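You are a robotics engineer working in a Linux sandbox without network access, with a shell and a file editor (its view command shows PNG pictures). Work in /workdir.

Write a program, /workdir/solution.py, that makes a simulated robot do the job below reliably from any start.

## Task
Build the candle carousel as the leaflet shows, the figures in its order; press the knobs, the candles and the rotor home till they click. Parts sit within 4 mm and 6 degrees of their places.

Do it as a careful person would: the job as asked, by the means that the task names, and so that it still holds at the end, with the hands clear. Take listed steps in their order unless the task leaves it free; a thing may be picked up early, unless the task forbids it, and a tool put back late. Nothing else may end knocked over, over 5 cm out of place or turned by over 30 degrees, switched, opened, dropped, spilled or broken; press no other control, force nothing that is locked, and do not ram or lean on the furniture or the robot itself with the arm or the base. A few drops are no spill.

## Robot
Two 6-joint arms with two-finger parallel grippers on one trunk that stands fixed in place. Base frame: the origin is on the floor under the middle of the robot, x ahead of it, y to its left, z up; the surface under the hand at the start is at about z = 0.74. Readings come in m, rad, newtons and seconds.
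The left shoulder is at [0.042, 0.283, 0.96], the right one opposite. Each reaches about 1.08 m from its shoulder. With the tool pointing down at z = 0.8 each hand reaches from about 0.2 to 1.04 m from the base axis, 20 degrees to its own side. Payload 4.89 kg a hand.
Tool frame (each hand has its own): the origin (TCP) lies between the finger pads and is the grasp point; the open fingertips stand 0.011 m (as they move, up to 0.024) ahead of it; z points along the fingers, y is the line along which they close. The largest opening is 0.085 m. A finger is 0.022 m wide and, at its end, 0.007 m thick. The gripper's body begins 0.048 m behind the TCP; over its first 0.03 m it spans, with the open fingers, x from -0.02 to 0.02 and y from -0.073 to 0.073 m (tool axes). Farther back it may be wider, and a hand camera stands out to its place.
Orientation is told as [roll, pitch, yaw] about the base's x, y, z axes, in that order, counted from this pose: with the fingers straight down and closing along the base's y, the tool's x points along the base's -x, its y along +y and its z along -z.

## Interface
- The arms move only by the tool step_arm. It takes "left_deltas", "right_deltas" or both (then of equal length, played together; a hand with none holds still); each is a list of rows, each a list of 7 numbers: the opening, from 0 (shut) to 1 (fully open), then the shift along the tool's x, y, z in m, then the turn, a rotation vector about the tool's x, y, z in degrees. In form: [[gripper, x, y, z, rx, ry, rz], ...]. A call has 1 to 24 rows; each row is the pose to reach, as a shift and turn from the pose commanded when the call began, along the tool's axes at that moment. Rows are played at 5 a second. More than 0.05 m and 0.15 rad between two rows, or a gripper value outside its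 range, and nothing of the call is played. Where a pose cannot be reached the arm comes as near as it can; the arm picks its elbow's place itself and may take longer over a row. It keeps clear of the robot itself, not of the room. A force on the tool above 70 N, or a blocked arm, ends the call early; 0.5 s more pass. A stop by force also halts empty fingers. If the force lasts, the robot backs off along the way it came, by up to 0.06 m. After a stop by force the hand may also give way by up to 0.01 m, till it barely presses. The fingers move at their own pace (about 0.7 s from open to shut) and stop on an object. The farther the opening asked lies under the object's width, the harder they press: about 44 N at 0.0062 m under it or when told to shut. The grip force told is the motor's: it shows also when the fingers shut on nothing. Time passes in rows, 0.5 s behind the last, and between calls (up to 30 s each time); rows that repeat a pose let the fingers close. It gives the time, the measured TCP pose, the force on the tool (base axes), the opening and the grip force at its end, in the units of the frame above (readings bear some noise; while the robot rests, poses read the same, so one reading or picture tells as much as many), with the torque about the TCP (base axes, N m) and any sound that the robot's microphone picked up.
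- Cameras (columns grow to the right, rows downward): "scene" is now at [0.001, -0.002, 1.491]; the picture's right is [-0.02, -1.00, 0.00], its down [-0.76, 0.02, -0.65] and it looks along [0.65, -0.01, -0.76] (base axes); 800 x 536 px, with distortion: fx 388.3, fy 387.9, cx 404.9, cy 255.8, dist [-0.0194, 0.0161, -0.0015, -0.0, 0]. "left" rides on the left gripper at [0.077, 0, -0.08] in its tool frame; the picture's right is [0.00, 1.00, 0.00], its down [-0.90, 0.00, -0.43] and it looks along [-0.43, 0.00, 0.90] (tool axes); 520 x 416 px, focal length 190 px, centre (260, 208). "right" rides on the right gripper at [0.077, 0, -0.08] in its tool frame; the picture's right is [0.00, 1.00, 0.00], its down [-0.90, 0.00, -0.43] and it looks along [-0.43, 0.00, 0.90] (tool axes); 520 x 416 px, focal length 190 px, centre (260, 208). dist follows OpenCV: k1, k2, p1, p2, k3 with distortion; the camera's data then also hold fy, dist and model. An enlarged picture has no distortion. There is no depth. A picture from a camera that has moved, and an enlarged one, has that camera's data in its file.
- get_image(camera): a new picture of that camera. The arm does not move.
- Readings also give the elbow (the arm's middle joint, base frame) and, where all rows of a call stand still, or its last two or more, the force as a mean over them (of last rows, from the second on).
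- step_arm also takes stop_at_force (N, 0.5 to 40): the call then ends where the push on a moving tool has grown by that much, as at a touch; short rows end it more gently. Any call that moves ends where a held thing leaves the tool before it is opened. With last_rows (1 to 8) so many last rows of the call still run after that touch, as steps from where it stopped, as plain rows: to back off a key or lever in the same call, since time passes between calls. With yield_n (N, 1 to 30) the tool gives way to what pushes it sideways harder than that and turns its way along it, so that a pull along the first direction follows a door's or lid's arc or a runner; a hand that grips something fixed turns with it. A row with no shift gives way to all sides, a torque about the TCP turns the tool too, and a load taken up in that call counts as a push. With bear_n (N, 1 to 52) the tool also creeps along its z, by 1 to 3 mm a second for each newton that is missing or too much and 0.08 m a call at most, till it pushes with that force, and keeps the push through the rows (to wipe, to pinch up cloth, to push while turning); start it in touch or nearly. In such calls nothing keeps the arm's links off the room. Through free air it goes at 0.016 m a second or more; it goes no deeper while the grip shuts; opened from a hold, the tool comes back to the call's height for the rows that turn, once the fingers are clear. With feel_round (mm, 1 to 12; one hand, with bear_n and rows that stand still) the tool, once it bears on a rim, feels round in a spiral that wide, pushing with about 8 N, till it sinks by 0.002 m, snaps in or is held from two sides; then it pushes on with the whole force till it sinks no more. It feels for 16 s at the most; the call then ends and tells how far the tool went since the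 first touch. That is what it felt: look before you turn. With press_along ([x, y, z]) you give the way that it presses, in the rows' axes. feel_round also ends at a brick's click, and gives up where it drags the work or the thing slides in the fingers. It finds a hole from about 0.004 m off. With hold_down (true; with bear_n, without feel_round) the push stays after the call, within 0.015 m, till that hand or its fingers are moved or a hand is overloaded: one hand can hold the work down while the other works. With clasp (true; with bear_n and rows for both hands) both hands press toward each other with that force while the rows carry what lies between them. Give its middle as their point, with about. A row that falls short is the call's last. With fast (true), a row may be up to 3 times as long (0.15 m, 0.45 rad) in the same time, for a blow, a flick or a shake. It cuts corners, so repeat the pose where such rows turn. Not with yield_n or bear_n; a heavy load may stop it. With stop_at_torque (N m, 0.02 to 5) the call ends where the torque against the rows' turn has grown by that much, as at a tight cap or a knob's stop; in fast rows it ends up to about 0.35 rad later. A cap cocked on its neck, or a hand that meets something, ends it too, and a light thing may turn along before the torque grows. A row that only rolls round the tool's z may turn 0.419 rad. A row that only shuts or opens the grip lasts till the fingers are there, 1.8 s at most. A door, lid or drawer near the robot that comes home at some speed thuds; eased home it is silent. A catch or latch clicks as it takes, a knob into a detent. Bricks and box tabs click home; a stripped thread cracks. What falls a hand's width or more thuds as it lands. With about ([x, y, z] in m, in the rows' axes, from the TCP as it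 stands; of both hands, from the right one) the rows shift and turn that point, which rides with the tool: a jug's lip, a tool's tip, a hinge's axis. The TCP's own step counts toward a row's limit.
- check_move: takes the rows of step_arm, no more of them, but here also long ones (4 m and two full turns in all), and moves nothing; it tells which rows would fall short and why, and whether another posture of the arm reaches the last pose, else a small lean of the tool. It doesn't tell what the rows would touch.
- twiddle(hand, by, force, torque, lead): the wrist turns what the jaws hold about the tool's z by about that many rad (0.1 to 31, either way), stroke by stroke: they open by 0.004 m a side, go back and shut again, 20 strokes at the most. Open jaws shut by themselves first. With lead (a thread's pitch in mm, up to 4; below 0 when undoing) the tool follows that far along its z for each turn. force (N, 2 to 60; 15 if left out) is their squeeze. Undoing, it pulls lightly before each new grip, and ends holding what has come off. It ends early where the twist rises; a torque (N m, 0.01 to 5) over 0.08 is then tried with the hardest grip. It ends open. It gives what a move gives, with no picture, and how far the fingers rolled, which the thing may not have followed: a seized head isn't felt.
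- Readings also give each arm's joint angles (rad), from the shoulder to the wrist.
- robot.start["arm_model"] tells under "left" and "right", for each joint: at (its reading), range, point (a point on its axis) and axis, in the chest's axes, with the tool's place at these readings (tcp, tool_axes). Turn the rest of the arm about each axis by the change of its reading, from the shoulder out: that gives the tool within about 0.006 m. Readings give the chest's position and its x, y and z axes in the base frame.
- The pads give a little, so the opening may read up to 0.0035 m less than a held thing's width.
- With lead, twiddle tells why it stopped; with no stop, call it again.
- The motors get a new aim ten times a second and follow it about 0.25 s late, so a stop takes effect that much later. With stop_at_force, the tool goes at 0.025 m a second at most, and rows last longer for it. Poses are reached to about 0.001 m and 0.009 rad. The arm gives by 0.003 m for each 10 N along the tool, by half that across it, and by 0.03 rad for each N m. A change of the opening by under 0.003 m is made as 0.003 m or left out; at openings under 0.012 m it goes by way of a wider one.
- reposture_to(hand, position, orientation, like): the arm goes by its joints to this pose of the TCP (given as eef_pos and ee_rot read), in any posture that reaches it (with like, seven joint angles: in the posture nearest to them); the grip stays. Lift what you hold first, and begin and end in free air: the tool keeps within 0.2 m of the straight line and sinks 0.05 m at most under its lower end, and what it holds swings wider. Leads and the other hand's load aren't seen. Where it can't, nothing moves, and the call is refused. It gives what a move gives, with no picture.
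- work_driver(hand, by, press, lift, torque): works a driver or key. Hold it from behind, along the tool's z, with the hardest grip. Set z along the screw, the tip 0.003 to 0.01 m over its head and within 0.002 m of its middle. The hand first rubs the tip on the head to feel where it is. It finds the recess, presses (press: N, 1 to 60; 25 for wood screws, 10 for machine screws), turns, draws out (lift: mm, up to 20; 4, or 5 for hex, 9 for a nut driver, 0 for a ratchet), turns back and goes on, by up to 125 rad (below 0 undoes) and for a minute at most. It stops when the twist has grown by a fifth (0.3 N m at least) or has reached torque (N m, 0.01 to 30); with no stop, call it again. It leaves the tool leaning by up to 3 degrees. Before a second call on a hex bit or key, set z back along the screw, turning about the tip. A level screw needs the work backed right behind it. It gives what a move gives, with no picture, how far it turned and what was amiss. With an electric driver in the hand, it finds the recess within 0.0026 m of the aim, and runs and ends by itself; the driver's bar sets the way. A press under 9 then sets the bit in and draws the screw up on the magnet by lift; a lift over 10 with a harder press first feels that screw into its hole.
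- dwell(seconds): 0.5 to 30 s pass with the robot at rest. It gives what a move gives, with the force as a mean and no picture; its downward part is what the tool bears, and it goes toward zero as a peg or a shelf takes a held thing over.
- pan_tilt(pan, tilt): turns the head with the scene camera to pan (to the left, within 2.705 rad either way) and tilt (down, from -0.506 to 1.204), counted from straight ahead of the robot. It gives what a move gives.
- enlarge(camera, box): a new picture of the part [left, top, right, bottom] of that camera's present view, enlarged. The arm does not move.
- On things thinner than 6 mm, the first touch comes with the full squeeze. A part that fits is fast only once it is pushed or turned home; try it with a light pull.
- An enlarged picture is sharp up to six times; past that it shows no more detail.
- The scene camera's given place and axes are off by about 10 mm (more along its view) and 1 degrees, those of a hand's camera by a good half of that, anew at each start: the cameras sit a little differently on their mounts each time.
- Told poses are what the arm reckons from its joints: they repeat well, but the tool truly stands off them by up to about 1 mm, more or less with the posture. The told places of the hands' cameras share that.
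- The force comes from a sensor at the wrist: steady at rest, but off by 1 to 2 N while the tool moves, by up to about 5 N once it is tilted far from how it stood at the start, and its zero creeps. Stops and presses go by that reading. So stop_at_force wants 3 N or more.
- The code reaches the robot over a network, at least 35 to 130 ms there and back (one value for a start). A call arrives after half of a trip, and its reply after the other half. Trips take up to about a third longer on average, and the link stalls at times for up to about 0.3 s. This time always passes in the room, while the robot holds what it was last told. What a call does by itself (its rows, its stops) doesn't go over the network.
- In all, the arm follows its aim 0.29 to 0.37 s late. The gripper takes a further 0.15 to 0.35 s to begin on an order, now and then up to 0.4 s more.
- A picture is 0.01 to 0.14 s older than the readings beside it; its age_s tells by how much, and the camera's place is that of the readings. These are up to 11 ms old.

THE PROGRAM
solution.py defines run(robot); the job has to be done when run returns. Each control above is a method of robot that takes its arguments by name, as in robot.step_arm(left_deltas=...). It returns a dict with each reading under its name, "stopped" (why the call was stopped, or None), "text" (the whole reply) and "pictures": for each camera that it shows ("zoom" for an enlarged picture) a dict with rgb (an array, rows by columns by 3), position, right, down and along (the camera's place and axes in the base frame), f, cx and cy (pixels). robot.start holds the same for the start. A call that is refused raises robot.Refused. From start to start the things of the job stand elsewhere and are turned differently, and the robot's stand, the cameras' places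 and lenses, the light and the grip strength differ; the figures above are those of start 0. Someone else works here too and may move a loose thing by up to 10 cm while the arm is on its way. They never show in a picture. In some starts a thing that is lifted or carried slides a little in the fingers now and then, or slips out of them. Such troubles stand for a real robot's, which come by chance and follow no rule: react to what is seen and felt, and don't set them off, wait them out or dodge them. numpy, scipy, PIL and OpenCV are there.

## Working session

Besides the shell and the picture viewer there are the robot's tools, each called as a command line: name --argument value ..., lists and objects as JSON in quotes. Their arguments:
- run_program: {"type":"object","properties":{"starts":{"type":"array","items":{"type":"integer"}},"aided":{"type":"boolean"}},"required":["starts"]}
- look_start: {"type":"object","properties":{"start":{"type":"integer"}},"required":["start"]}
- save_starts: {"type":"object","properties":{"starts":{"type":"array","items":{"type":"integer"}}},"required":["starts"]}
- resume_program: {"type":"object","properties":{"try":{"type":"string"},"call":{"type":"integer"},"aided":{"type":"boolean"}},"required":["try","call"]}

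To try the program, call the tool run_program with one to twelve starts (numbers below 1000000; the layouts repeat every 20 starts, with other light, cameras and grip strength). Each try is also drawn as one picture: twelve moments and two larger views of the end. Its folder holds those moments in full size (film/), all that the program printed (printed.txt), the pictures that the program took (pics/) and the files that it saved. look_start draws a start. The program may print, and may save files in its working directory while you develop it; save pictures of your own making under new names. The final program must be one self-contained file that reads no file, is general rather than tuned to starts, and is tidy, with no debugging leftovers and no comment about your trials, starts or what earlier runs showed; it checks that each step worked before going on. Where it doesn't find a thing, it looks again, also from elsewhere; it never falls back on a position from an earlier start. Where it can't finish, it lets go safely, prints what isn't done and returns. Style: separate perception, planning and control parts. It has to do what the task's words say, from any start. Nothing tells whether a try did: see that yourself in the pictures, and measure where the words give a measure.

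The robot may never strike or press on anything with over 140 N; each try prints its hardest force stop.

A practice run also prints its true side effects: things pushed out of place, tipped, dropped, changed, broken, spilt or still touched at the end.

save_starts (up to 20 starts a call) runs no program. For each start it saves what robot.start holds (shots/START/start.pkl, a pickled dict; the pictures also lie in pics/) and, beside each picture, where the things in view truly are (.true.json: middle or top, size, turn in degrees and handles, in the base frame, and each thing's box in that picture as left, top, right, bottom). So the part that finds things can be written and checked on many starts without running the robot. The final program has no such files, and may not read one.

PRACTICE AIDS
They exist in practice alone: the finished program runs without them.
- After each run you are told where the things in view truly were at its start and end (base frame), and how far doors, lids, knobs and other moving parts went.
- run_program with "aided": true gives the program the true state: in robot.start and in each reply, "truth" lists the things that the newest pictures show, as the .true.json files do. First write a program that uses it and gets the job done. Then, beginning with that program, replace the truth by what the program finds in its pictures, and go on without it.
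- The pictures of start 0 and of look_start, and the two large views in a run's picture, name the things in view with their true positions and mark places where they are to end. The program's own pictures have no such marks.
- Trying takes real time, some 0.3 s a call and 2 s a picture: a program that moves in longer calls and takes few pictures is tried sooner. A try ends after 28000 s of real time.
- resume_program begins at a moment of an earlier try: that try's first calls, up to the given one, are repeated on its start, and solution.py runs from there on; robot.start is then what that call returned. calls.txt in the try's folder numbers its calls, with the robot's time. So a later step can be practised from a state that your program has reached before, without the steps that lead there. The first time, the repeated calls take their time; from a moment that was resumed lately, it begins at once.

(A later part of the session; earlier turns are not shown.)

View /workdir/tmp/a.png

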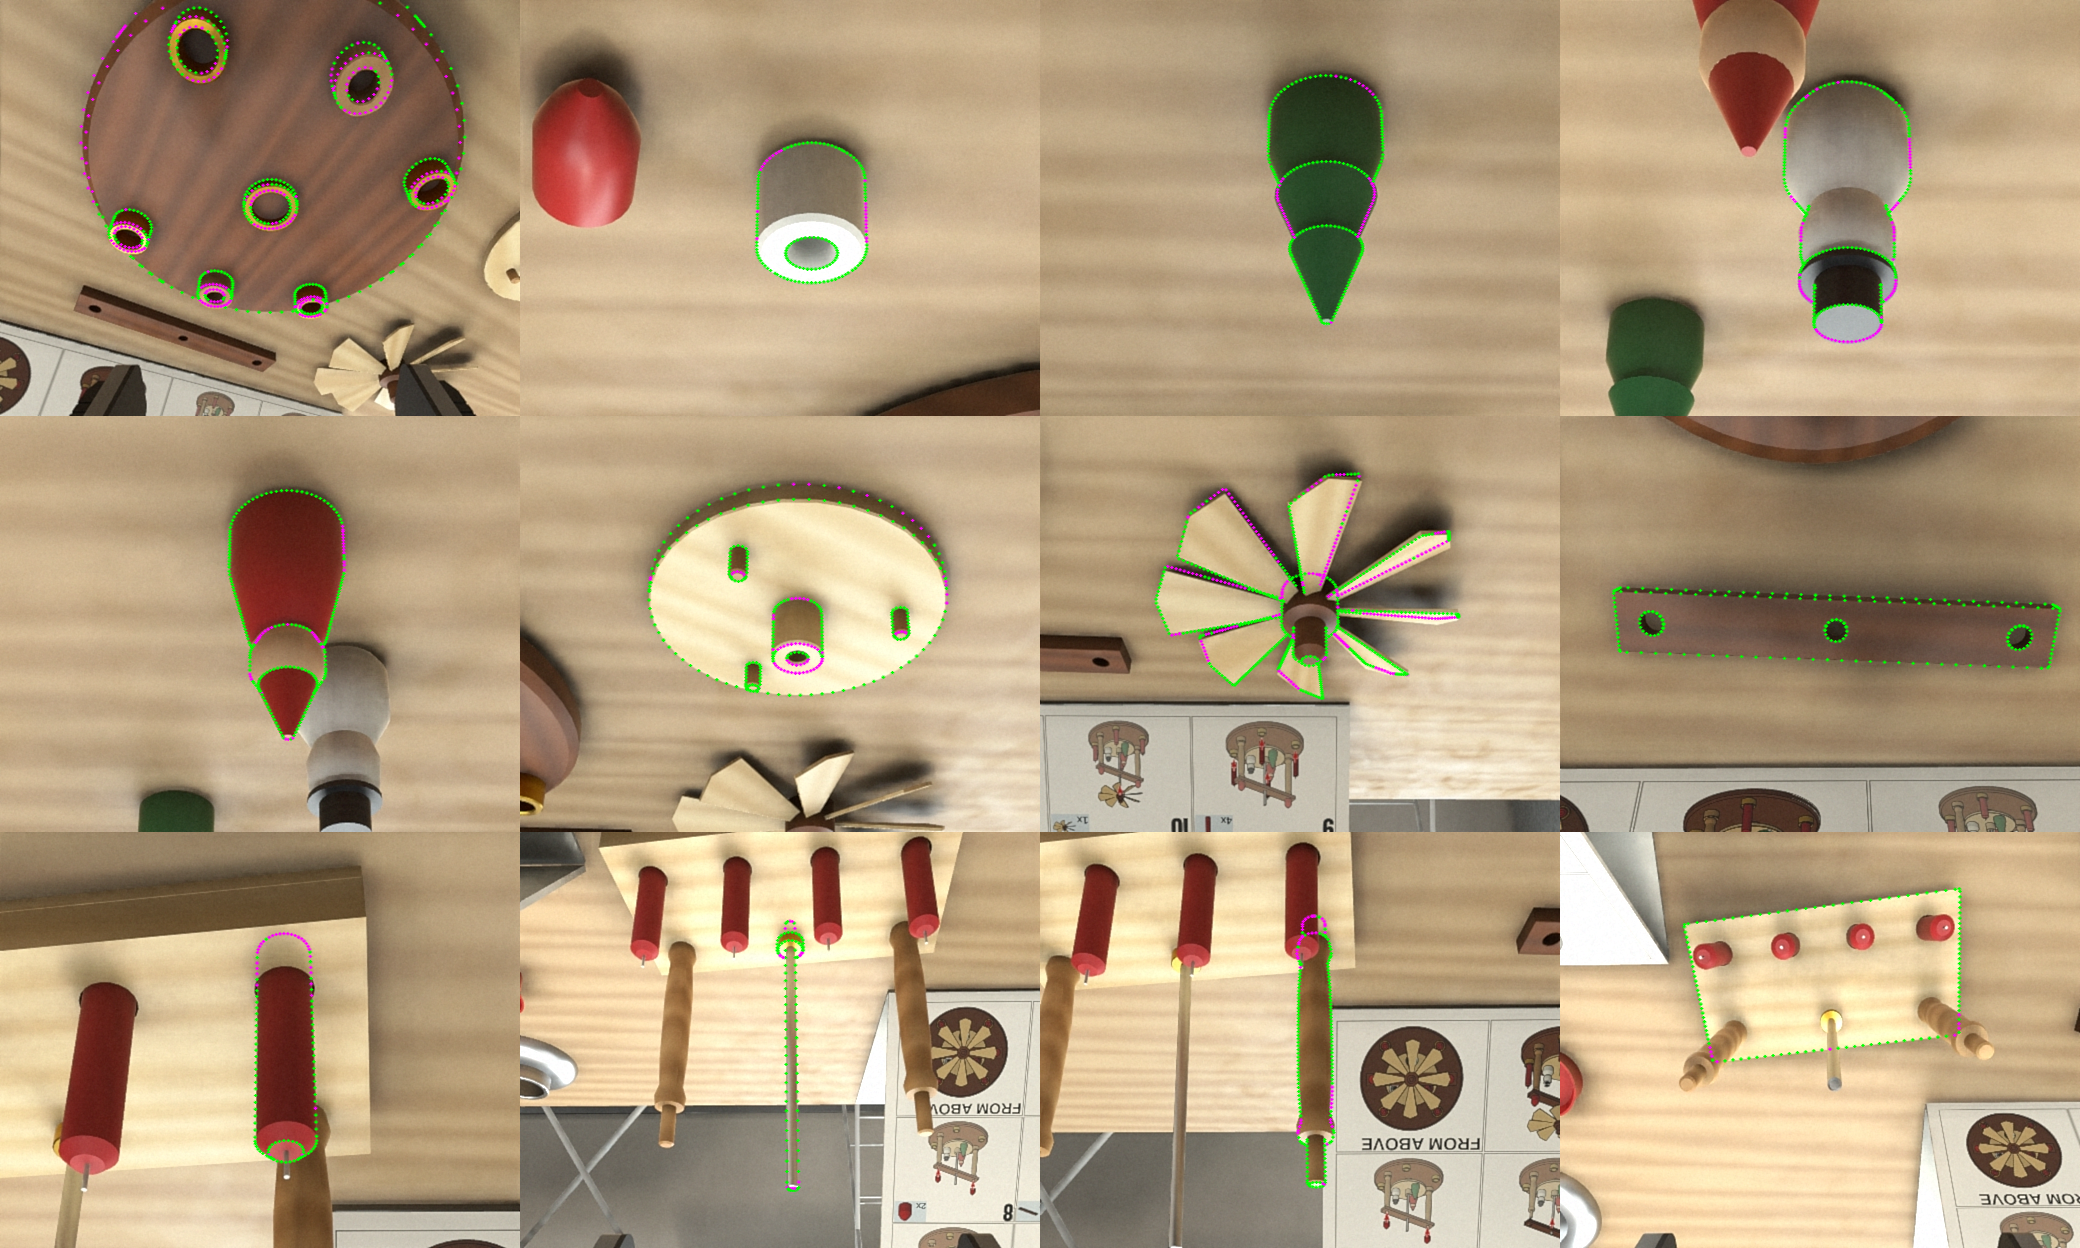

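```bash
cd /workdir; ls; wc -l src/*; cat src/geometry.py src/shapes.py
```

```text
pics
runs
shots
solution.py
src
start0
tmp
   82 src/geometry.py
  151 src/parts.py
  144 src/shapes.py
  262 src/vision.py
  639 total
import itertools
from dataclasses import dataclass, field

import cv2
import numpy as np
from scipy import ndimage
from scipy.spatial.transform import Rotation

# ======================================================================================
# Geometry. Poses are 4 x 4 matrices; lengths are in metres and angles in radians.
# ======================================================================================

MM = 1e-3
DEG = np.pi / 180
UP = np.array([0.0, 0.0, 1.0])


def make_pose(position=(0, 0, 0), axes=None):
    pose = np.eye(4)
    pose[:3, 3] = position
    if axes is not None:
        pose[:3, :3] = axes
    return pose


def turn(vector):
    return cv2.Rodrigues(np.asarray(vector, float))[0]


def turn_vector(axes):
    return Rotation.from_matrix(axes).as_rotvec()


def about_z(angle):
    return turn([0, 0, angle])


def inverse(pose):
    return make_pose(-pose[:3, :3].T @ pose[:3, 3], pose[:3, :3].T)


def transform(pose, points):
    return np.asarray(points) @ pose[:3, :3].T + pose[:3, 3]


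def shifted(pose, shift):
    return make_pose(pose[:3, 3] + shift, pose[:3, :3])


def nudged(pose, step):
    """The pose shifted by step[:3] and turned about its own origin by step[3:]."""
    return make_pose(pose[:3, 3] + step[:3], turn(step[3:]) @ pose[:3, :3])


def between(start, end, share):
    step = np.r_[end[:3, 3] - start[:3, 3], turn_vector(end[:3, :3] @ start[:3, :3].T)]
    return nudged(start, share * step)


def unit(vector):
    return vector / np.maximum(np.linalg.norm(vector, axis=-1, keepdims=True), 1e-12)


def heading(vector):
    return np.arctan2(vector[1], vector[0])


def wrap(angle, period=2 * np.pi):
    return (angle + period / 2) % period - period / 2


def lean_of(pose):
    return np.arccos(np.clip(pose[2, 2], -1, 1))


def upright(position, yaw=0.0):
    return make_pose(position, about_z(yaw))


def tool_axes(yaw, tilt=0.0):
    """Fingers down, tipped by `tilt` toward the heading `yaw`; the camera trails behind."""
    return about_z(yaw) @ turn([0, -tilt, 0]) @ np.diag([-1.0, 1.0, -1.0])
from geometry import *
# ======================================================================================
# Shapes: solids that can tell their outline as a camera sees it.
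# ======================================================================================


class Lathe:
    """A turned solid about a vertical axis, given in mm.

    profile: (radius, height) from foot to top; rims: circles that show as edges;
    bore: (radius, from height, to height) of a hole along the axis.
    """

    def __init__(self, profile, rims=(), bore=None, at=(0, 0)):
        self.profile = np.array(profile, float) * MM
        self.rims = np.array(rims, float).reshape(-1, 2) * MM
        self.bore = None if bore is None else np.array(bore, float) * MM
        self.at = np.array([*at, 0.0]) * MM
        self.radius = self.profile[:, 0].max()
        self.low, self.high = self.profile[[0, -1], 1]
        self.centre = self.at + UP * (self.low + self.high) / 2
        self.reach = np.hypot(self.radius, (self.high - self.low) / 2)

    def contains(self, points, margin=0.0):
        local = points - self.at
        radial, height = np.hypot(local[..., 0], local[..., 1]), local[..., 2]
        wall = np.interp(height, self.profile[:, 1], self.profile[:, 0])
        inside = (radial < wall - margin) & (height > self.low + margin) & (height < self.high - margin)
        if self.bore is not None:
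            radius, low, high = self.bore
            inside &= ~((radial < radius + margin) & (height > low - margin) & (height < high + margin))
        return inside

    def ring(self, radius, height, spacing):
        count = int(np.clip(2 * np.pi * radius / spacing, 12, 72))
        angle = np.arange(count) * 2 * np.pi / count
        outward = np.c_[np.cos(angle), np.sin(angle), np.zeros(count)]
        return self.at + radius * outward + height * UP, outward

    def edges(self, eye, spacing):
        """Points and tangents of the rims and of the silhouette from `eye`."""
        points, tangents = [], []
        for radius, height in self.rims:
            ring, outward = self.ring(radius, height, spacing)
            points.append(ring)
            tangents.append(np.cross(UP, outward))
        closed = np.vstack([[0, self.low], self.profile, [0, self.high]])
        runs = np.diff(closed, axis=0)
        normals = unit(np.c_[runs[:, 1], -runs[:, 0]])
        for k, (radius, height) in enumerate(self.profile):
            if len(self.rims) and np.abs(self.rims - [radius, height]).max(axis=1).min() < 1e-5:
                continue
            ring, outward = self.ring(radius, height, spacing)
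            below, above = (np.sum((n[0] * outward + n[1] * UP) * (eye - ring), axis=1) > 0
                            for n in normals[k:k + 2])
            points.append(ring[below != above])
            tangents.append(np.cross(UP, outward)[below != above])
        local = eye - self.at
        for start, run, normal in zip(closed, runs, normals):
            length = np.linalg.norm(run)
            if normal[0] < 0.2 or length < 0.5 * spacing:
                continue
            cosine = (start[0] - normal[1] / normal[0] * (local[2] - start[1])) / max(np.hypot(*local[:2]), 1e-9)
            if abs(cosine) >= 1:
                continue
            count = int(np.clip(length / spacing, 1, 30))
            line = start + np.outer((np.arange(count) + 0.5) / count, run)
            for side in (-1, 1):
                angle = heading(local) + side * np.arccos(cosine)
                outward = np.array([np.cos(angle), np.sin(angle), 0])
                points.append(self.at + np.outer(line[:, 0], outward) + np.outer(line[:, 1], UP))
                tangents.append(np.tile((run[0] * outward + run[1] * UP) / length, (count, 1)))
        return np.vstack(points), np.vstack(tangents)

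    def surface(self, spacing):
        outline = np.vstack([self.profile, [0, self.high]])
        travel = np.r_[0, np.cumsum(np.linalg.norm(np.diff(outline, axis=0), axis=1))]
        stops = np.linspace(0, travel[-1], int(travel[-1] / spacing) + 2)
        radii, heights = (np.interp(stops, travel, column) for column in outline.T)
        return np.vstack([self.ring(r, h, spacing)[0] for r, h in zip(radii, heights)])


class Block:
    """A box between two corners (mm) in a frame of its own."""

    def __init__(self, low, high, frame=None):
        self.corners = np.sort(np.array([low, high], float), axis=0) * MM
        self.frame = np.eye(4) if frame is None else frame
        self.into = inverse(self.frame)
        self.middle = self.corners.mean(axis=0)
        self.half = self.corners[1] - self.middle
        self.centre = transform(self.frame, self.middle)
        self.reach = np.linalg.norm(self.half)
        self.vertices = transform(self.frame, list(itertools.product(*self.corners.T)))

    def contains(self, points, margin=0.0):
        return np.all(np.abs(transform(self.into, points) - self.middle) < self.half - margin, axis=-1)

    def distance(self, points):
        excess = np.abs(transform(self.into, points) - self.middle) - self.half
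        return np.linalg.norm(np.maximum(excess, 0), axis=-1) + np.minimum(excess.max(axis=-1), 0)

    def edges(self, eye, spacing):
        lines = [Line(self.vertices[a], self.vertices[b]).edges(eye, spacing)
                 for a, b in itertools.combinations(range(8), 2) if a ^ b in (1, 2, 4)]
        return np.vstack([line[0] for line in lines]), np.vstack([line[1] for line in lines])

    def surface(self, spacing):
        ticks = [np.linspace(low, high, int((high - low) / spacing) + 2) for low, high in self.corners.T]
        grid = np.stack(np.meshgrid(*ticks), axis=-1).reshape(-1, 3)
        return transform(self.frame, grid[np.isclose(np.abs(grid - self.middle), self.half).any(axis=1)])


class Line:
    """A straight edge that hides nothing, between two points in metres."""

    reach = 0.0

    def __init__(self, start, end):
        self.centre, self.run = (start + end) / 2, end - start

    def edges(self, eye, spacing):
        count = int(np.clip(np.linalg.norm(self.run) / spacing, 1, 30))
        points = self.centre + np.outer((np.arange(count) + 0.5) / count - 0.5, self.run)
        return points, np.tile(unit(self.run), (count, 1))

    def surface(self, spacing):
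        return self.edges(None, spacing)[0]


def hidden_by(solids, points, eye, margin=0.15 * MM):
    """Which points are cut off from the eye by the solids (all in one frame)."""
    hidden = np.zeros(len(points), bool)
    rays = unit(eye - points)
    for solid in solids:
        along = np.sum((solid.centre - points) * rays, axis=1)
        miss = np.linalg.norm(points + along[:, None] * rays - solid.centre, axis=1)
        near = np.flatnonzero((miss < solid.reach) & (along > -solid.reach) & ~hidden)
        if len(near):
            steps = np.linspace(0, 1, 60) ** 1.6 * 2 * solid.reach
            depths = np.maximum(along[near] - solid.reach, 0.3 * MM)[:, None] + steps
            samples = points[near, None] + depths[..., None] * rays[near, None]
            hidden[near] = solid.contains(samples, margin).any(axis=1)
    return hidden
```

```bash
cd /workdir; cat src/parts.py src/vision.py
```

```text
from shapes import *
# ======================================================================================
# The kit: shapes and colours of its parts (mm, origin under the middle of the foot).
# ======================================================================================


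@dataclass(eq=False)
class Kind:
    """A sort of thing. `marks` are (colour, points in mm) and `margins` points that lack the colour."""
    name: str
    solids: list
    marks: list
    margins: tuple = ()
    symmetry: int = 0

    def __post_init__(self):
        self.cloud = np.vstack([solid.surface(4.5 * MM) for solid in self.solids])
        self.radius = np.hypot(*self.cloud[:, :2].T).max()
        self.height = self.cloud[:, 2].max()
        self.middle = UP * self.height / 2
        self.hull = Block(self.cloud.min(axis=0) / MM, self.cloud.max(axis=0) / MM)


def circle(radius, height, count=8, phase=0.0):
    angle = phase + np.arange(count) * 2 * np.pi / count
    return np.c_[radius * np.cos(angle), radius * np.sin(angle), np.full(count, float(height))]


def column(radius, *heights):
    return np.vstack([circle(radius, height, 6) for height in heights])


def patch(xs, ys, height):
    return np.array([(x, y, height) for x in xs for y in ys], float)


def tube(outer, inner, low, high, at=(0, 0)):
    return Lathe([(outer, low), (outer, high)], [(outer, high), (inner, high)], (inner, low, high), at)


def blade(angle):
    pitch = about_z(angle) @ turn([BLADE_PITCH, 0, 0])
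    corners = np.array([(14, -4.5, 0), (70, -17, 0), (76, 0, 0), (70, 17, 0), (14, 4.5, 0)]) * MM
    corners = corners @ pitch.T + UP * 11 * MM
    return [Line(a, b) for a, b in zip(corners, corners[1:])]


BLADE_PITCH = 35 * DEG
SOCKET_PLACES = np.array([(74, 0), (-74, 0)])
CUP_PLACES = np.array([(52.7, 62.8), (-52.7, 62.8), (-52.7, -62.8), (52.7, -62.8)])
PEG_PLACES = circle(36, 0, 3, 30 * DEG)[:, :2]
RACK_FLOOR = 5
RACK_PLACES = {"spindle": [(0, 0)], "post": [(-69, 0), (69, 0)],
               "candle": [(-69, 51.5), (-23, 51.5), (23, 51.5), (69, 51.5)]}

BASE = Kind(
    "base",
    [Lathe([(100, 0), (100, 17), (97, 20)], [(97, 20)]), tube(14.5, 10.9, 20, 24.5),
     *(tube(11.3, 6.4, 20, 32, place) for place in SOCKET_PLACES),
     *(tube(10.75, 7.75, 20, 31.4, place) for place in CUP_PLACES)],
    [("walnut", np.vstack([circle(35, 20), circle(58, 20, 12), circle(94, 19, 16)]))],
    ("walnut", circle(116, 10, 16)), symmetry=2)
BEARING = Kind(
    "bearing",
    [Lathe([(8.7, 0), (10, 1.5), (10, 17), (9, 18)], [(4.7, 18)], (4.0, 4, 18))],
    [("white", column(6.5, 6, 15))], ("white", np.vstack([circle(17, 9), circle(4, 34, 4)])))
SPINDLE = Kind(
    "spindle",
    [Lathe([(2, 0), (3, 1), (3, 174), (2, 175)], [(2, 175)]), Lathe([(8, 15), (8, 20.5), (7.5, 21)], [(7.7, 21)])],
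    [("brass", circle(5.5, 19))], ("brass", circle(15, 18)))
TURNTABLE = Kind(
    "turntable",
    [Lathe([(52, 0), (52, 6)], [(52, 6)]), tube(8.5, 3.7, 6, 25),
     *(Lathe([(2.75, 6), (2.75, 15), (2.2, 16)], [(2.2, 16)], at=place) for place in PEG_PLACES)],
    [("pale", np.vstack([circle(25, 6), circle(46, 6, 16)]))], ("pale", circle(61, 3, 16)), symmetry=3)
GNOME = Kind(
    "gnome",
    [Lathe([(11, 0), (12, 1), (12, 11), (8, 28), (6, 30), (7.5, 33), (7.5, 37), (5.8, 40), (1, 52)],
           [(6, 30), (5.8, 40)])],
    [("red", np.vstack([column(8, 5, 14), column(1.5, 44)]))], ("red", circle(19, 10)))
SNOWMAN = Kind(
    "snowman",
    [Lathe([(10, 0), (12, 3), (12, 14.5), (7.3, 22), (8.6, 27), (8.6, 32), (6.5, 37), (8.7, 37), (8.7, 38.5),
            (6, 38.5), (6, 47)], [(6, 47)])],
    [("white", column(9, 5, 12)), ("black", column(3, 43))], ("white", circle(19, 10)))
FIR = Kind(
    "fir",
    [Lathe([(11, 0), (12, 1), (12, 11), (8.5, 21), (10, 21.5), (5.3, 34.5), (7.3, 35), (1, 52)])],
    [("green", np.vstack([column(8, 5, 14), column(3, 28), column(1.5, 42)]))], ("green", circle(19, 10)))
POST = Kind(
    "post",
    [Lathe([(5, 0), (6, 1), (6, 14), (8, 14), (9, 20), (7, 26), (8, 45), (8.2, 75), (8, 100), (6.8, 117),
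            (8.4, 123), (7.5, 126), (4, 126), (4, 147), (3.3, 148)], [(3.3, 148)])],
    [("beech", column(3, 25, 50, 75, 100, 120))], ("beech", np.vstack([circle(17, 45), circle(17, 100)])))
CROSSBAR = Kind(
    "crossbar",
    [Block((-88, -12, 0), (88, 12, 10)),
     *(Lathe([(radius, 9.9), (radius, 10)], [(radius, 10)], at=(x, 0))
       for x, radius in ((-74, 4.8), (0, 4.4), (74, 4.8)))],
    [("walnut", patch((-83, -55, -20, 20, 55, 83), (-7, 7), 8))],
    ("walnut", np.vstack([patch((-70, -25, 25, 70), (-22, 22), 5), patch((-97, 97), (-5, 5), 5)])), symmetry=2)
KNOB = Kind(
    "knob",
    [Lathe([(8, 0), (9, 1), (9, 15), (6.5, 20), (2, 25)], [(4.5, 0)], (4, 0, 13))],
    [("red", np.vstack([column(6, 4, 13), column(1.5, 21)]))],
    ("red", np.vstack([circle(15, 8), circle(12, 23), circle(4, -7, 4), circle(3, 32, 4)])))
CANDLE = Kind(
    "candle",
    [Lathe([(6, 0), (7, 1), (7, 63), (4, 66)], [(4, 66)])],
    [("red", column(3.5, 25, 42, 59))], ("red", circle(14, 42)))
ROTOR = Kind(
    "rotor",
    [Lathe([(13, 0), (14, 1), (14, 20), (8, 22), (8, 38), (4, 42)], [(4, 42)]),
     *(line for k in range(8) for line in blade(k * np.pi / 4))],
    [("walnut", np.vstack([column(9, 18), column(4, 34)]))], ("walnut", circle(30, 14, 16)), symmetry=8)
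RACK = Kind(
    "rack",
    [Block((-90, -20, 0), (90, 72, 20))],
    [("pale", patch((-82, -45, 0, 45, 82), (-13, 25, 66), 20)),
     ("red", np.array([(x, y, z) for x, y in RACK_PLACES["candle"] for z in (35, 60)]))],
    ("pale", np.vstack([patch((-60, 0, 60), (-32, 84), 10), patch((-102, 102), (0, 50), 10)])), symmetry=1)

# A leaflet stand: its origin is the middle of the sheet's lower edge, and it leans back along x.
SHEET = make_pose(UP * 4 * MM, turn([0, 30 * DEG, 0]))
STAND_WIDTH, STAND_DEPTH = 420, 190
STAND = Kind(
    "leaflet stand",
    [Block((0, -210, 0), (3, 210, 297), SHEET), Block((0, -210, 0), (STAND_DEPTH, 210, 3))],
    [], symmetry=1)


def finger_reach(opening):
    """How far the fingertips stand ahead of the TCP: they swing on 57 mm links."""
    sine = (opening / 2 - 5.3 * MM) / (57.15 * MM)
    return 24 * MM - 57.15 * MM * (0.9957 - np.sqrt(1 - sine ** 2))


def hand_blocks(opening):
    """The gripper as (block, wanted extra room) in the tool frame."""
    half, tip = opening / 2 / MM, finger_reach(opening) / MM
    knuckle = 66 + 7 * opening / 0.085
    blocks = [(Block((-20, -41, -96), (20, 41, -47)), 3 * MM),
              (Block((-55, -17, -120), (-30, 17, -79)), 4 * MM),
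              (Block((63, -17, -118), (102, 17, -80)), 5 * MM),
              (Block((30, -7, -128), (70, 7, -100)), 4 * MM)]
    for side in (-1, 1):
        blocks += [(Block((-11, side * half, tip - 38), (11, side * (half + 7.5), tip)), 0.0),
                   (Block((-11, side * (half + 6), tip - 42), (11, side * (half + 13.5), tip - 6)), 0.0),
                   (Block((-18, side * (half + 1), -60), (18, side * (half + 37), tip - 41)), 2 * MM),
                   (Block((-15, side * 30, -96), (15, side * knuckle, tip - 66)), 3 * MM)]
    return blocks
from parts import *
# ======================================================================================
# Perception, part 1: views, and fitting a known shape to the edges in them.
# ======================================================================================


class Camera:
    """A hand camera: its told mount, the correction found for it, and how it sees the table's colour."""

    def __init__(self, picture, tool):
        self.mount = inverse(tool) @ told_pose(picture)
        self.optics = picture["f"], picture["cx"], picture["cy"]
        self.size = picture["rgb"].shape[1::-1]
        self.correction = np.eye(4)
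        self.table_tone = np.zeros(3)

    def box_around(self, tool, points, room):
        """The part of the picture that shows these points with some room (m) around them."""
        focal, cx, cy = self.optics
        local = transform(inverse(tool @ self.mount @ self.correction), points)
        depth = np.maximum(local[:, 2:], 0.02)
        pixels, pad = local[:, :2] / depth * focal + (cx, cy), focal * room / depth
        low, high = (pixels - pad).min(axis=0), (pixels + pad).max(axis=0)
        size = np.array(self.size, float)
        half = size / 2 * np.clip(((high - low) / size).max(), 1 / 6, 1)
        centre = np.clip((low + high) / 2, half, size - half)
        return [int(round(value)) for value in (*(centre - half), *(centre + half))]


def told_pose(picture):
    left, _, right = np.linalg.svd(np.c_[picture["right"], picture["down"], picture["along"]])
    return make_pose(picture["position"], left @ right)


def tone_of(rgb):
    """Log brightness, log red / green and log green / blue."""
    logs = np.log(rgb.astype(np.float32) + 6)
    red, green, blue = logs[..., 0], logs[..., 1], logs[..., 2]
    return np.stack([logs.mean(axis=-1), red - green, green - blue], axis=-1)


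def ramp(value, zero, one):
    return np.clip((value - zero) / (one - zero), 0, 1)


def lookup(image, pixels):
    """Bilinear samples of an image at an array of (column, row)."""
    flat = pixels.reshape(-1, 2).astype(np.float32)
    padded = np.zeros((-(-max(len(flat), 1) // 1024) * 1024, 2), np.float32)
    padded[:len(flat)] = flat
    samples = cv2.remap(image, padded.reshape(-1, 1024, 2), None, cv2.INTER_LINEAR, borderMode=cv2.BORDER_REPLICATE)
    return samples.reshape(len(padded), -1)[:len(flat)].reshape(pixels.shape[:-1] + image.shape[2:])


# Colours, told by their tone relative to the table top, which cancels the light and the camera's cast.
COLOURS = {
    "red": lambda light, red, yellow: ramp(red, 0.4, 0.65),
    "green": lambda light, red, yellow: ramp(red, -0.3, -0.5),
    "white": lambda light, red, yellow: ramp(yellow, -0.06, -0.16) * ramp(red, 0.02, -0.05)
    * ramp(red, -0.45, -0.3) * ramp(light, -0.9, -0.6),
    "black": lambda light, red, yellow: ramp(light, -0.2, -0.55) * ramp(red + yellow, -0.12, -0.3),
    "walnut": lambda light, red, yellow: ramp(light, -0.12, -0.32) * ramp(red - 0.5 * yellow, 0.04, 0.12)
    * ramp(red, 0.85, 0.6),
    "brass": lambda light, red, yellow: ramp(yellow, 0.2, 0.5) * ramp(red, -0.4, -0.25),
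    "beech": lambda light, red, yellow: ramp(red + yellow, 0.08, 0.25) * ramp(red, 0.55, 0.35),
    "pale": lambda light, red, yellow: ramp(light, -0.1, 0.35) * ramp(yellow, -0.32, -0.22),
    "table": lambda light, red, yellow: ramp(np.abs(red), 0.13, 0.08) * ramp(np.abs(yellow), 0.17, 0.11)
    * ramp(light, -0.9, -0.6),
}


class View:
    """One picture with the camera's place; the hand that carries the camera hides part of it."""

    def __init__(self, picture, camera, opening):
        self.rgb, self.camera, self.told = picture["rgb"], camera, told_pose(picture)
        self.focal = picture["f"]
        self.centre = np.array([picture["cx"], picture["cy"]]) - 0.5
        self.size = np.array(self.rgb.shape[1::-1])
        self.tool = self.told @ inverse(camera.mount)
        self.hand = [block for block, _ in hand_blocks(opening)]
        del self.hand[2:4]
        self.cache = {}

    @property
    def pose(self):
        return self.told @ self.camera.correction

    def project(self, points):
        local = transform(inverse(self.pose), points)
        return local[..., :2] / np.maximum(local[..., 2:], 1e-3) * self.focal + self.centre

    def shows(self, pixels, border=2):
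        return np.all((pixels > border) & (pixels < self.size - 1 - border), axis=-1)

    def pixel_size(self, point):
        return max(transform(inverse(self.pose), point)[2], 0.02) / self.focal

    def smooth(self, blur):
        blur = round(2 * blur) / 2
        if blur not in self.cache:
            self.cache[blur] = cv2.GaussianBlur(np.log(self.rgb.astype(np.float32) + 25), (0, 0), blur)
        return self.cache[blur]

    def colour(self, name):
        if name not in self.cache:
            tone = tone_of(cv2.GaussianBlur(self.rgb, (0, 0), 0.8)) - self.camera.table_tone
            self.cache[name] = COLOURS[name](*np.moveaxis(tone, -1, 0)).astype(np.float32)
        return self.cache[name]

    def outline(self, kind, pose, others=()):
        """The visible edges of a thing, as points and tangents in its own frame."""
        place = self.pose[:3, 3]
        eye = transform(inverse(pose), place)
        spacing = max(4 * self.pixel_size(transform(pose, kind.middle)), 0.6 * MM)
        points, tangents = map(np.vstack, zip(*(solid.edges(eye, spacing) for solid in kind.solids)))
        keep = self.shows(self.project(transform(pose, points)))
        points, tangents = points[keep], tangents[keep]
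        screens = [(kind.solids, pose, 0.15 * MM), (self.hand, self.tool, -0.4 * MM)]
        screens += [(other.kind.solids, other.pose, -0.4 * MM) for other in others]
        for solids, frame, margin in screens:
            into = inverse(frame)
            keep = ~hidden_by(solids, transform(into @ pose, points), transform(into, place), margin)
            points, tangents = points[keep], tangents[keep]
        return points, tangents

    def normals(self, points, tangents):
        run = unit(self.project(points + 0.1 * MM * tangents) - self.project(points))
        return np.stack([run[..., 1], -run[..., 0]], axis=-1)

    def match(self, points, tangents, reach):
        """Finds an edge within `reach` pixels of each point.

        Gives how each point's image moves across its edge as the point moves, the gaps, and the contrasts.
        """
        pixels, normals = self.project(points), self.normals(points, tangents)
        offsets = np.arange(-np.ceil(2 * reach) - 3, np.ceil(2 * reach) + 4) / 2
        across = pixels[:, None] + offsets[:, None] * normals[:, None]
        along = normals[:, None, ::-1] * (1.5, -1.5)
        profile = sum(lookup(self.smooth(1.0), across + k * along) for k in (-1, 0, 1)) / 3
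        slope, offsets = np.linalg.norm(profile[:, 2:] - profile[:, :-2], axis=-1), offsets[1:-1]
        peaks = (slope[:, 1:-1] >= slope[:, :-2]) & (slope[:, 1:-1] >= slope[:, 2:])
        merit = np.sqrt(slope[:, 1:-1]) * peaks * np.exp(-(offsets[1:-1] / reach) ** 2)
        rows, best = np.arange(len(points)), merit.argmax(axis=1) + 1
        before, peak, after = (slope[rows, best + k] for k in (-1, 0, 1))
        gaps = offsets[best] + 0.25 * np.clip((before - after) / np.minimum(before - 2 * peak + after, -1e-9), -2, 2)
        slant = np.sum(normals * (pixels - self.centre), axis=1, keepdims=True) / self.focal
        depth = transform(inverse(self.pose), points)[:, 2:]
        motion = np.c_[normals, -slant] @ self.pose[:3, :3].T * self.focal / depth
        return motion, gaps, ramp(peak * (merit.max(axis=1) > 0), 0.012, 0.045)


@dataclass(eq=False)
class Thing:
    kind: Kind
    pose: np.ndarray
    quality: float = 1.0

    @property
    def middle(self):
        return transform(self.pose, self.kind.middle)

    @property
    def cloud(self):
        return transform(self.pose, self.kind.cloud)


def shifts(*vectors):
    """Ways in which a pose may be off, as rows of (shift, turn), each one standard deviation long."""
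    return np.c_[np.array(vectors, float), np.zeros((len(vectors), 3))]


def turns(pose, pivot, *vectors):
    return np.c_[np.cross(vectors, pose[:3, 3] - pivot), np.array(vectors, float)]


def best_aligned(kind, poses, views, step, others=()):
    """Of nearby poses, `step` metres apart, the one whose outline lies on the most edges."""
    poses = np.array(poses)
    nominal, scores = poses[len(poses) // 2], np.zeros(len(poses))
    for view in views:
        points, tangents = view.outline(kind, nominal, others)
        if len(points) < 8:
            continue
        pick = np.linspace(0, len(points) - 1, min(len(points), 220)).astype(int)
        points, tangents = points[pick], tangents[pick]
        blur = np.clip(0.45 * step / view.pixel_size(transform(nominal, kind.middle)), 1.0, 5.0)
        image = view.smooth(blur)
        for chunk in np.array_split(np.arange(len(poses)), len(poses) // 1500 + 1):
            axes = poses[chunk, :3, :3].transpose(0, 2, 1)
            world = points @ axes + poses[chunk, None, :3, 3]
            pixels, normals = view.project(world), blur * view.normals(world, tangents @ axes)
            across, along = (np.linalg.norm(lookup(image, pixels + d) - lookup(image, pixels - d), axis=-1)
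                             for d in (normals, normals[..., ::-1] * (1, -1)))
            contrast = np.maximum(across - along, 0)
            scores[chunk] += np.sum(contrast / (contrast + 0.12) * view.shows(pixels), axis=1)
    return poses[scores.argmax()]


def edge_equations(view, pose, outline, reach):
    """Weighted least-squares rows for a shift and turn of the pose, and how many points sit on edges."""
    points, tangents = transform(pose, outline[0]), outline[1] @ pose[:3, :3].T
    motion, gaps, contrast = view.match(points, tangents, reach)
    weights = contrast / (1 + (gaps / (0.35 * reach)) ** 2) * min(1.0, 60 / len(points)) / 0.6 ** 2
    rows = np.c_[motion, np.cross(points - pose[:3, 3], motion)]
    return rows, gaps, weights, np.sum(contrast * ramp(np.abs(gaps), 1.8, 1.0))


def fit(thing, views, freedom, start=None, slack=1.5 * MM, others=()):
    """Refines a thing's pose on the edges, within `freedom` of its present pose."""
    pose = thing.pose if start is None else start
    offset = np.r_[pose[:3, 3] - thing.pose[:3, 3], turn_vector(pose[:3, :3] @ thing.pose[:3, :3].T)]
    state = np.linalg.lstsq(freedom.T, offset, rcond=None)[0]
    for round_, share in enumerate((1, 1, 0.7, 0.5, 0.35, 0.25, 0.2, 0.2)):
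        if round_ in (0, 3):
            outlines = [(view, view.outline(thing.kind, pose, others)) for view in views]
            outlines = [(view, outline) for view, outline in outlines if len(outline[0]) >= 8]
        system, pull, found = np.eye(len(state)), -state, 0.0
        for view, outline in outlines:
            reach = np.clip(share * slack / view.pixel_size(transform(pose, thing.kind.middle)), 2.0, 14.0)
            rows, gaps, weights, hits = edge_equations(view, pose, outline, reach)
            rows = rows @ freedom.T
            system, pull, found = system + rows.T * weights @ rows, pull + rows.T @ (weights * gaps), found + hits
        step = np.linalg.solve(system, pull)
        state, pose = state + step, nudged(pose, step @ freedom)
    return Thing(thing.kind, pose, found / max(sum(len(outline[0]) for _, outline in outlines), 1))


def pose_grid(pose, *sweeps):
    """Poses around one pose; each sweep is (row of shift and turn for one step, steps to either side)."""
    ranges = [np.arange(-count, count + 1) for _, count in sweeps]
    steps = np.array(list(itertools.product(*ranges))) @ np.array([row for row, _ in sweeps])
    poses = np.tile(np.eye(4), (len(steps), 1, 1))
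    poses[:, :3, :3] = Rotation.from_rotvec(steps[:, 3:]).as_matrix() @ pose[:3, :3]
    poses[:, :3, 3] = pose[:3, 3] + steps[:, :3]
    return poses


def calibrate(camera, views, base, slack):
    """Finds the camera's true mount, with the base's pose, from views of the base from several sides."""
    base_freedom = np.diag([0.02, 0.02, 0.002, 0.002, 0.002, 0.05])
    mount_freedom = np.diag([0.006, 0.006, 0.01, 0.012, 0.012, 0.012])
    pose = base.pose
    for round_, share in enumerate((1, 1, 0.7, 0.5, 0.3, 0.2, 0.1, 0.1, 0.1, 0.1)):
        if round_ in (0, 4):
            outlines = [(view, view.outline(BASE, pose)) for view in views]
            outlines = [(view, outline) for view, outline in outlines if len(outline[0]) >= 40]
        moved = np.r_[pose[:3, 3] - base.pose[:3, 3], turn_vector(pose[:3, :3] @ base.pose[:3, :3].T)]
        mount = np.r_[camera.correction[:3, 3], turn_vector(camera.correction[:3, :3])]
        system, pull = np.eye(12), -np.r_[moved / base_freedom.diagonal(), mount / mount_freedom.diagonal()]
        found = 0.0
        for view, outline in outlines:
            reach = np.clip(share * slack / view.pixel_size(pose[:3, 3]), 2.0, 10.0)
            rows, gaps, weights, hits = edge_equations(view, pose, outline, reach)
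            axes, lever = view.pose[:3, :3], pose[:3, 3] - view.pose[:3, 3]
            own = -np.c_[rows[:, :3] @ axes, (rows[:, 3:] + np.cross(lever, rows[:, :3])) @ axes]
            rows = np.c_[rows @ base_freedom, own @ mount_freedom]
            system, pull, found = system + rows.T * weights @ rows, pull + rows.T @ (weights * gaps), found + hits
        step = np.linalg.solve(system, pull)
        pose = nudged(pose, base_freedom @ step[:6])
        camera.correction = camera.correction @ nudged(np.eye(4), mount_freedom @ step[6:])
    return Thing(BASE, pose, found / max(sum(len(outline[0]) for _, outline in outlines), 1))
```

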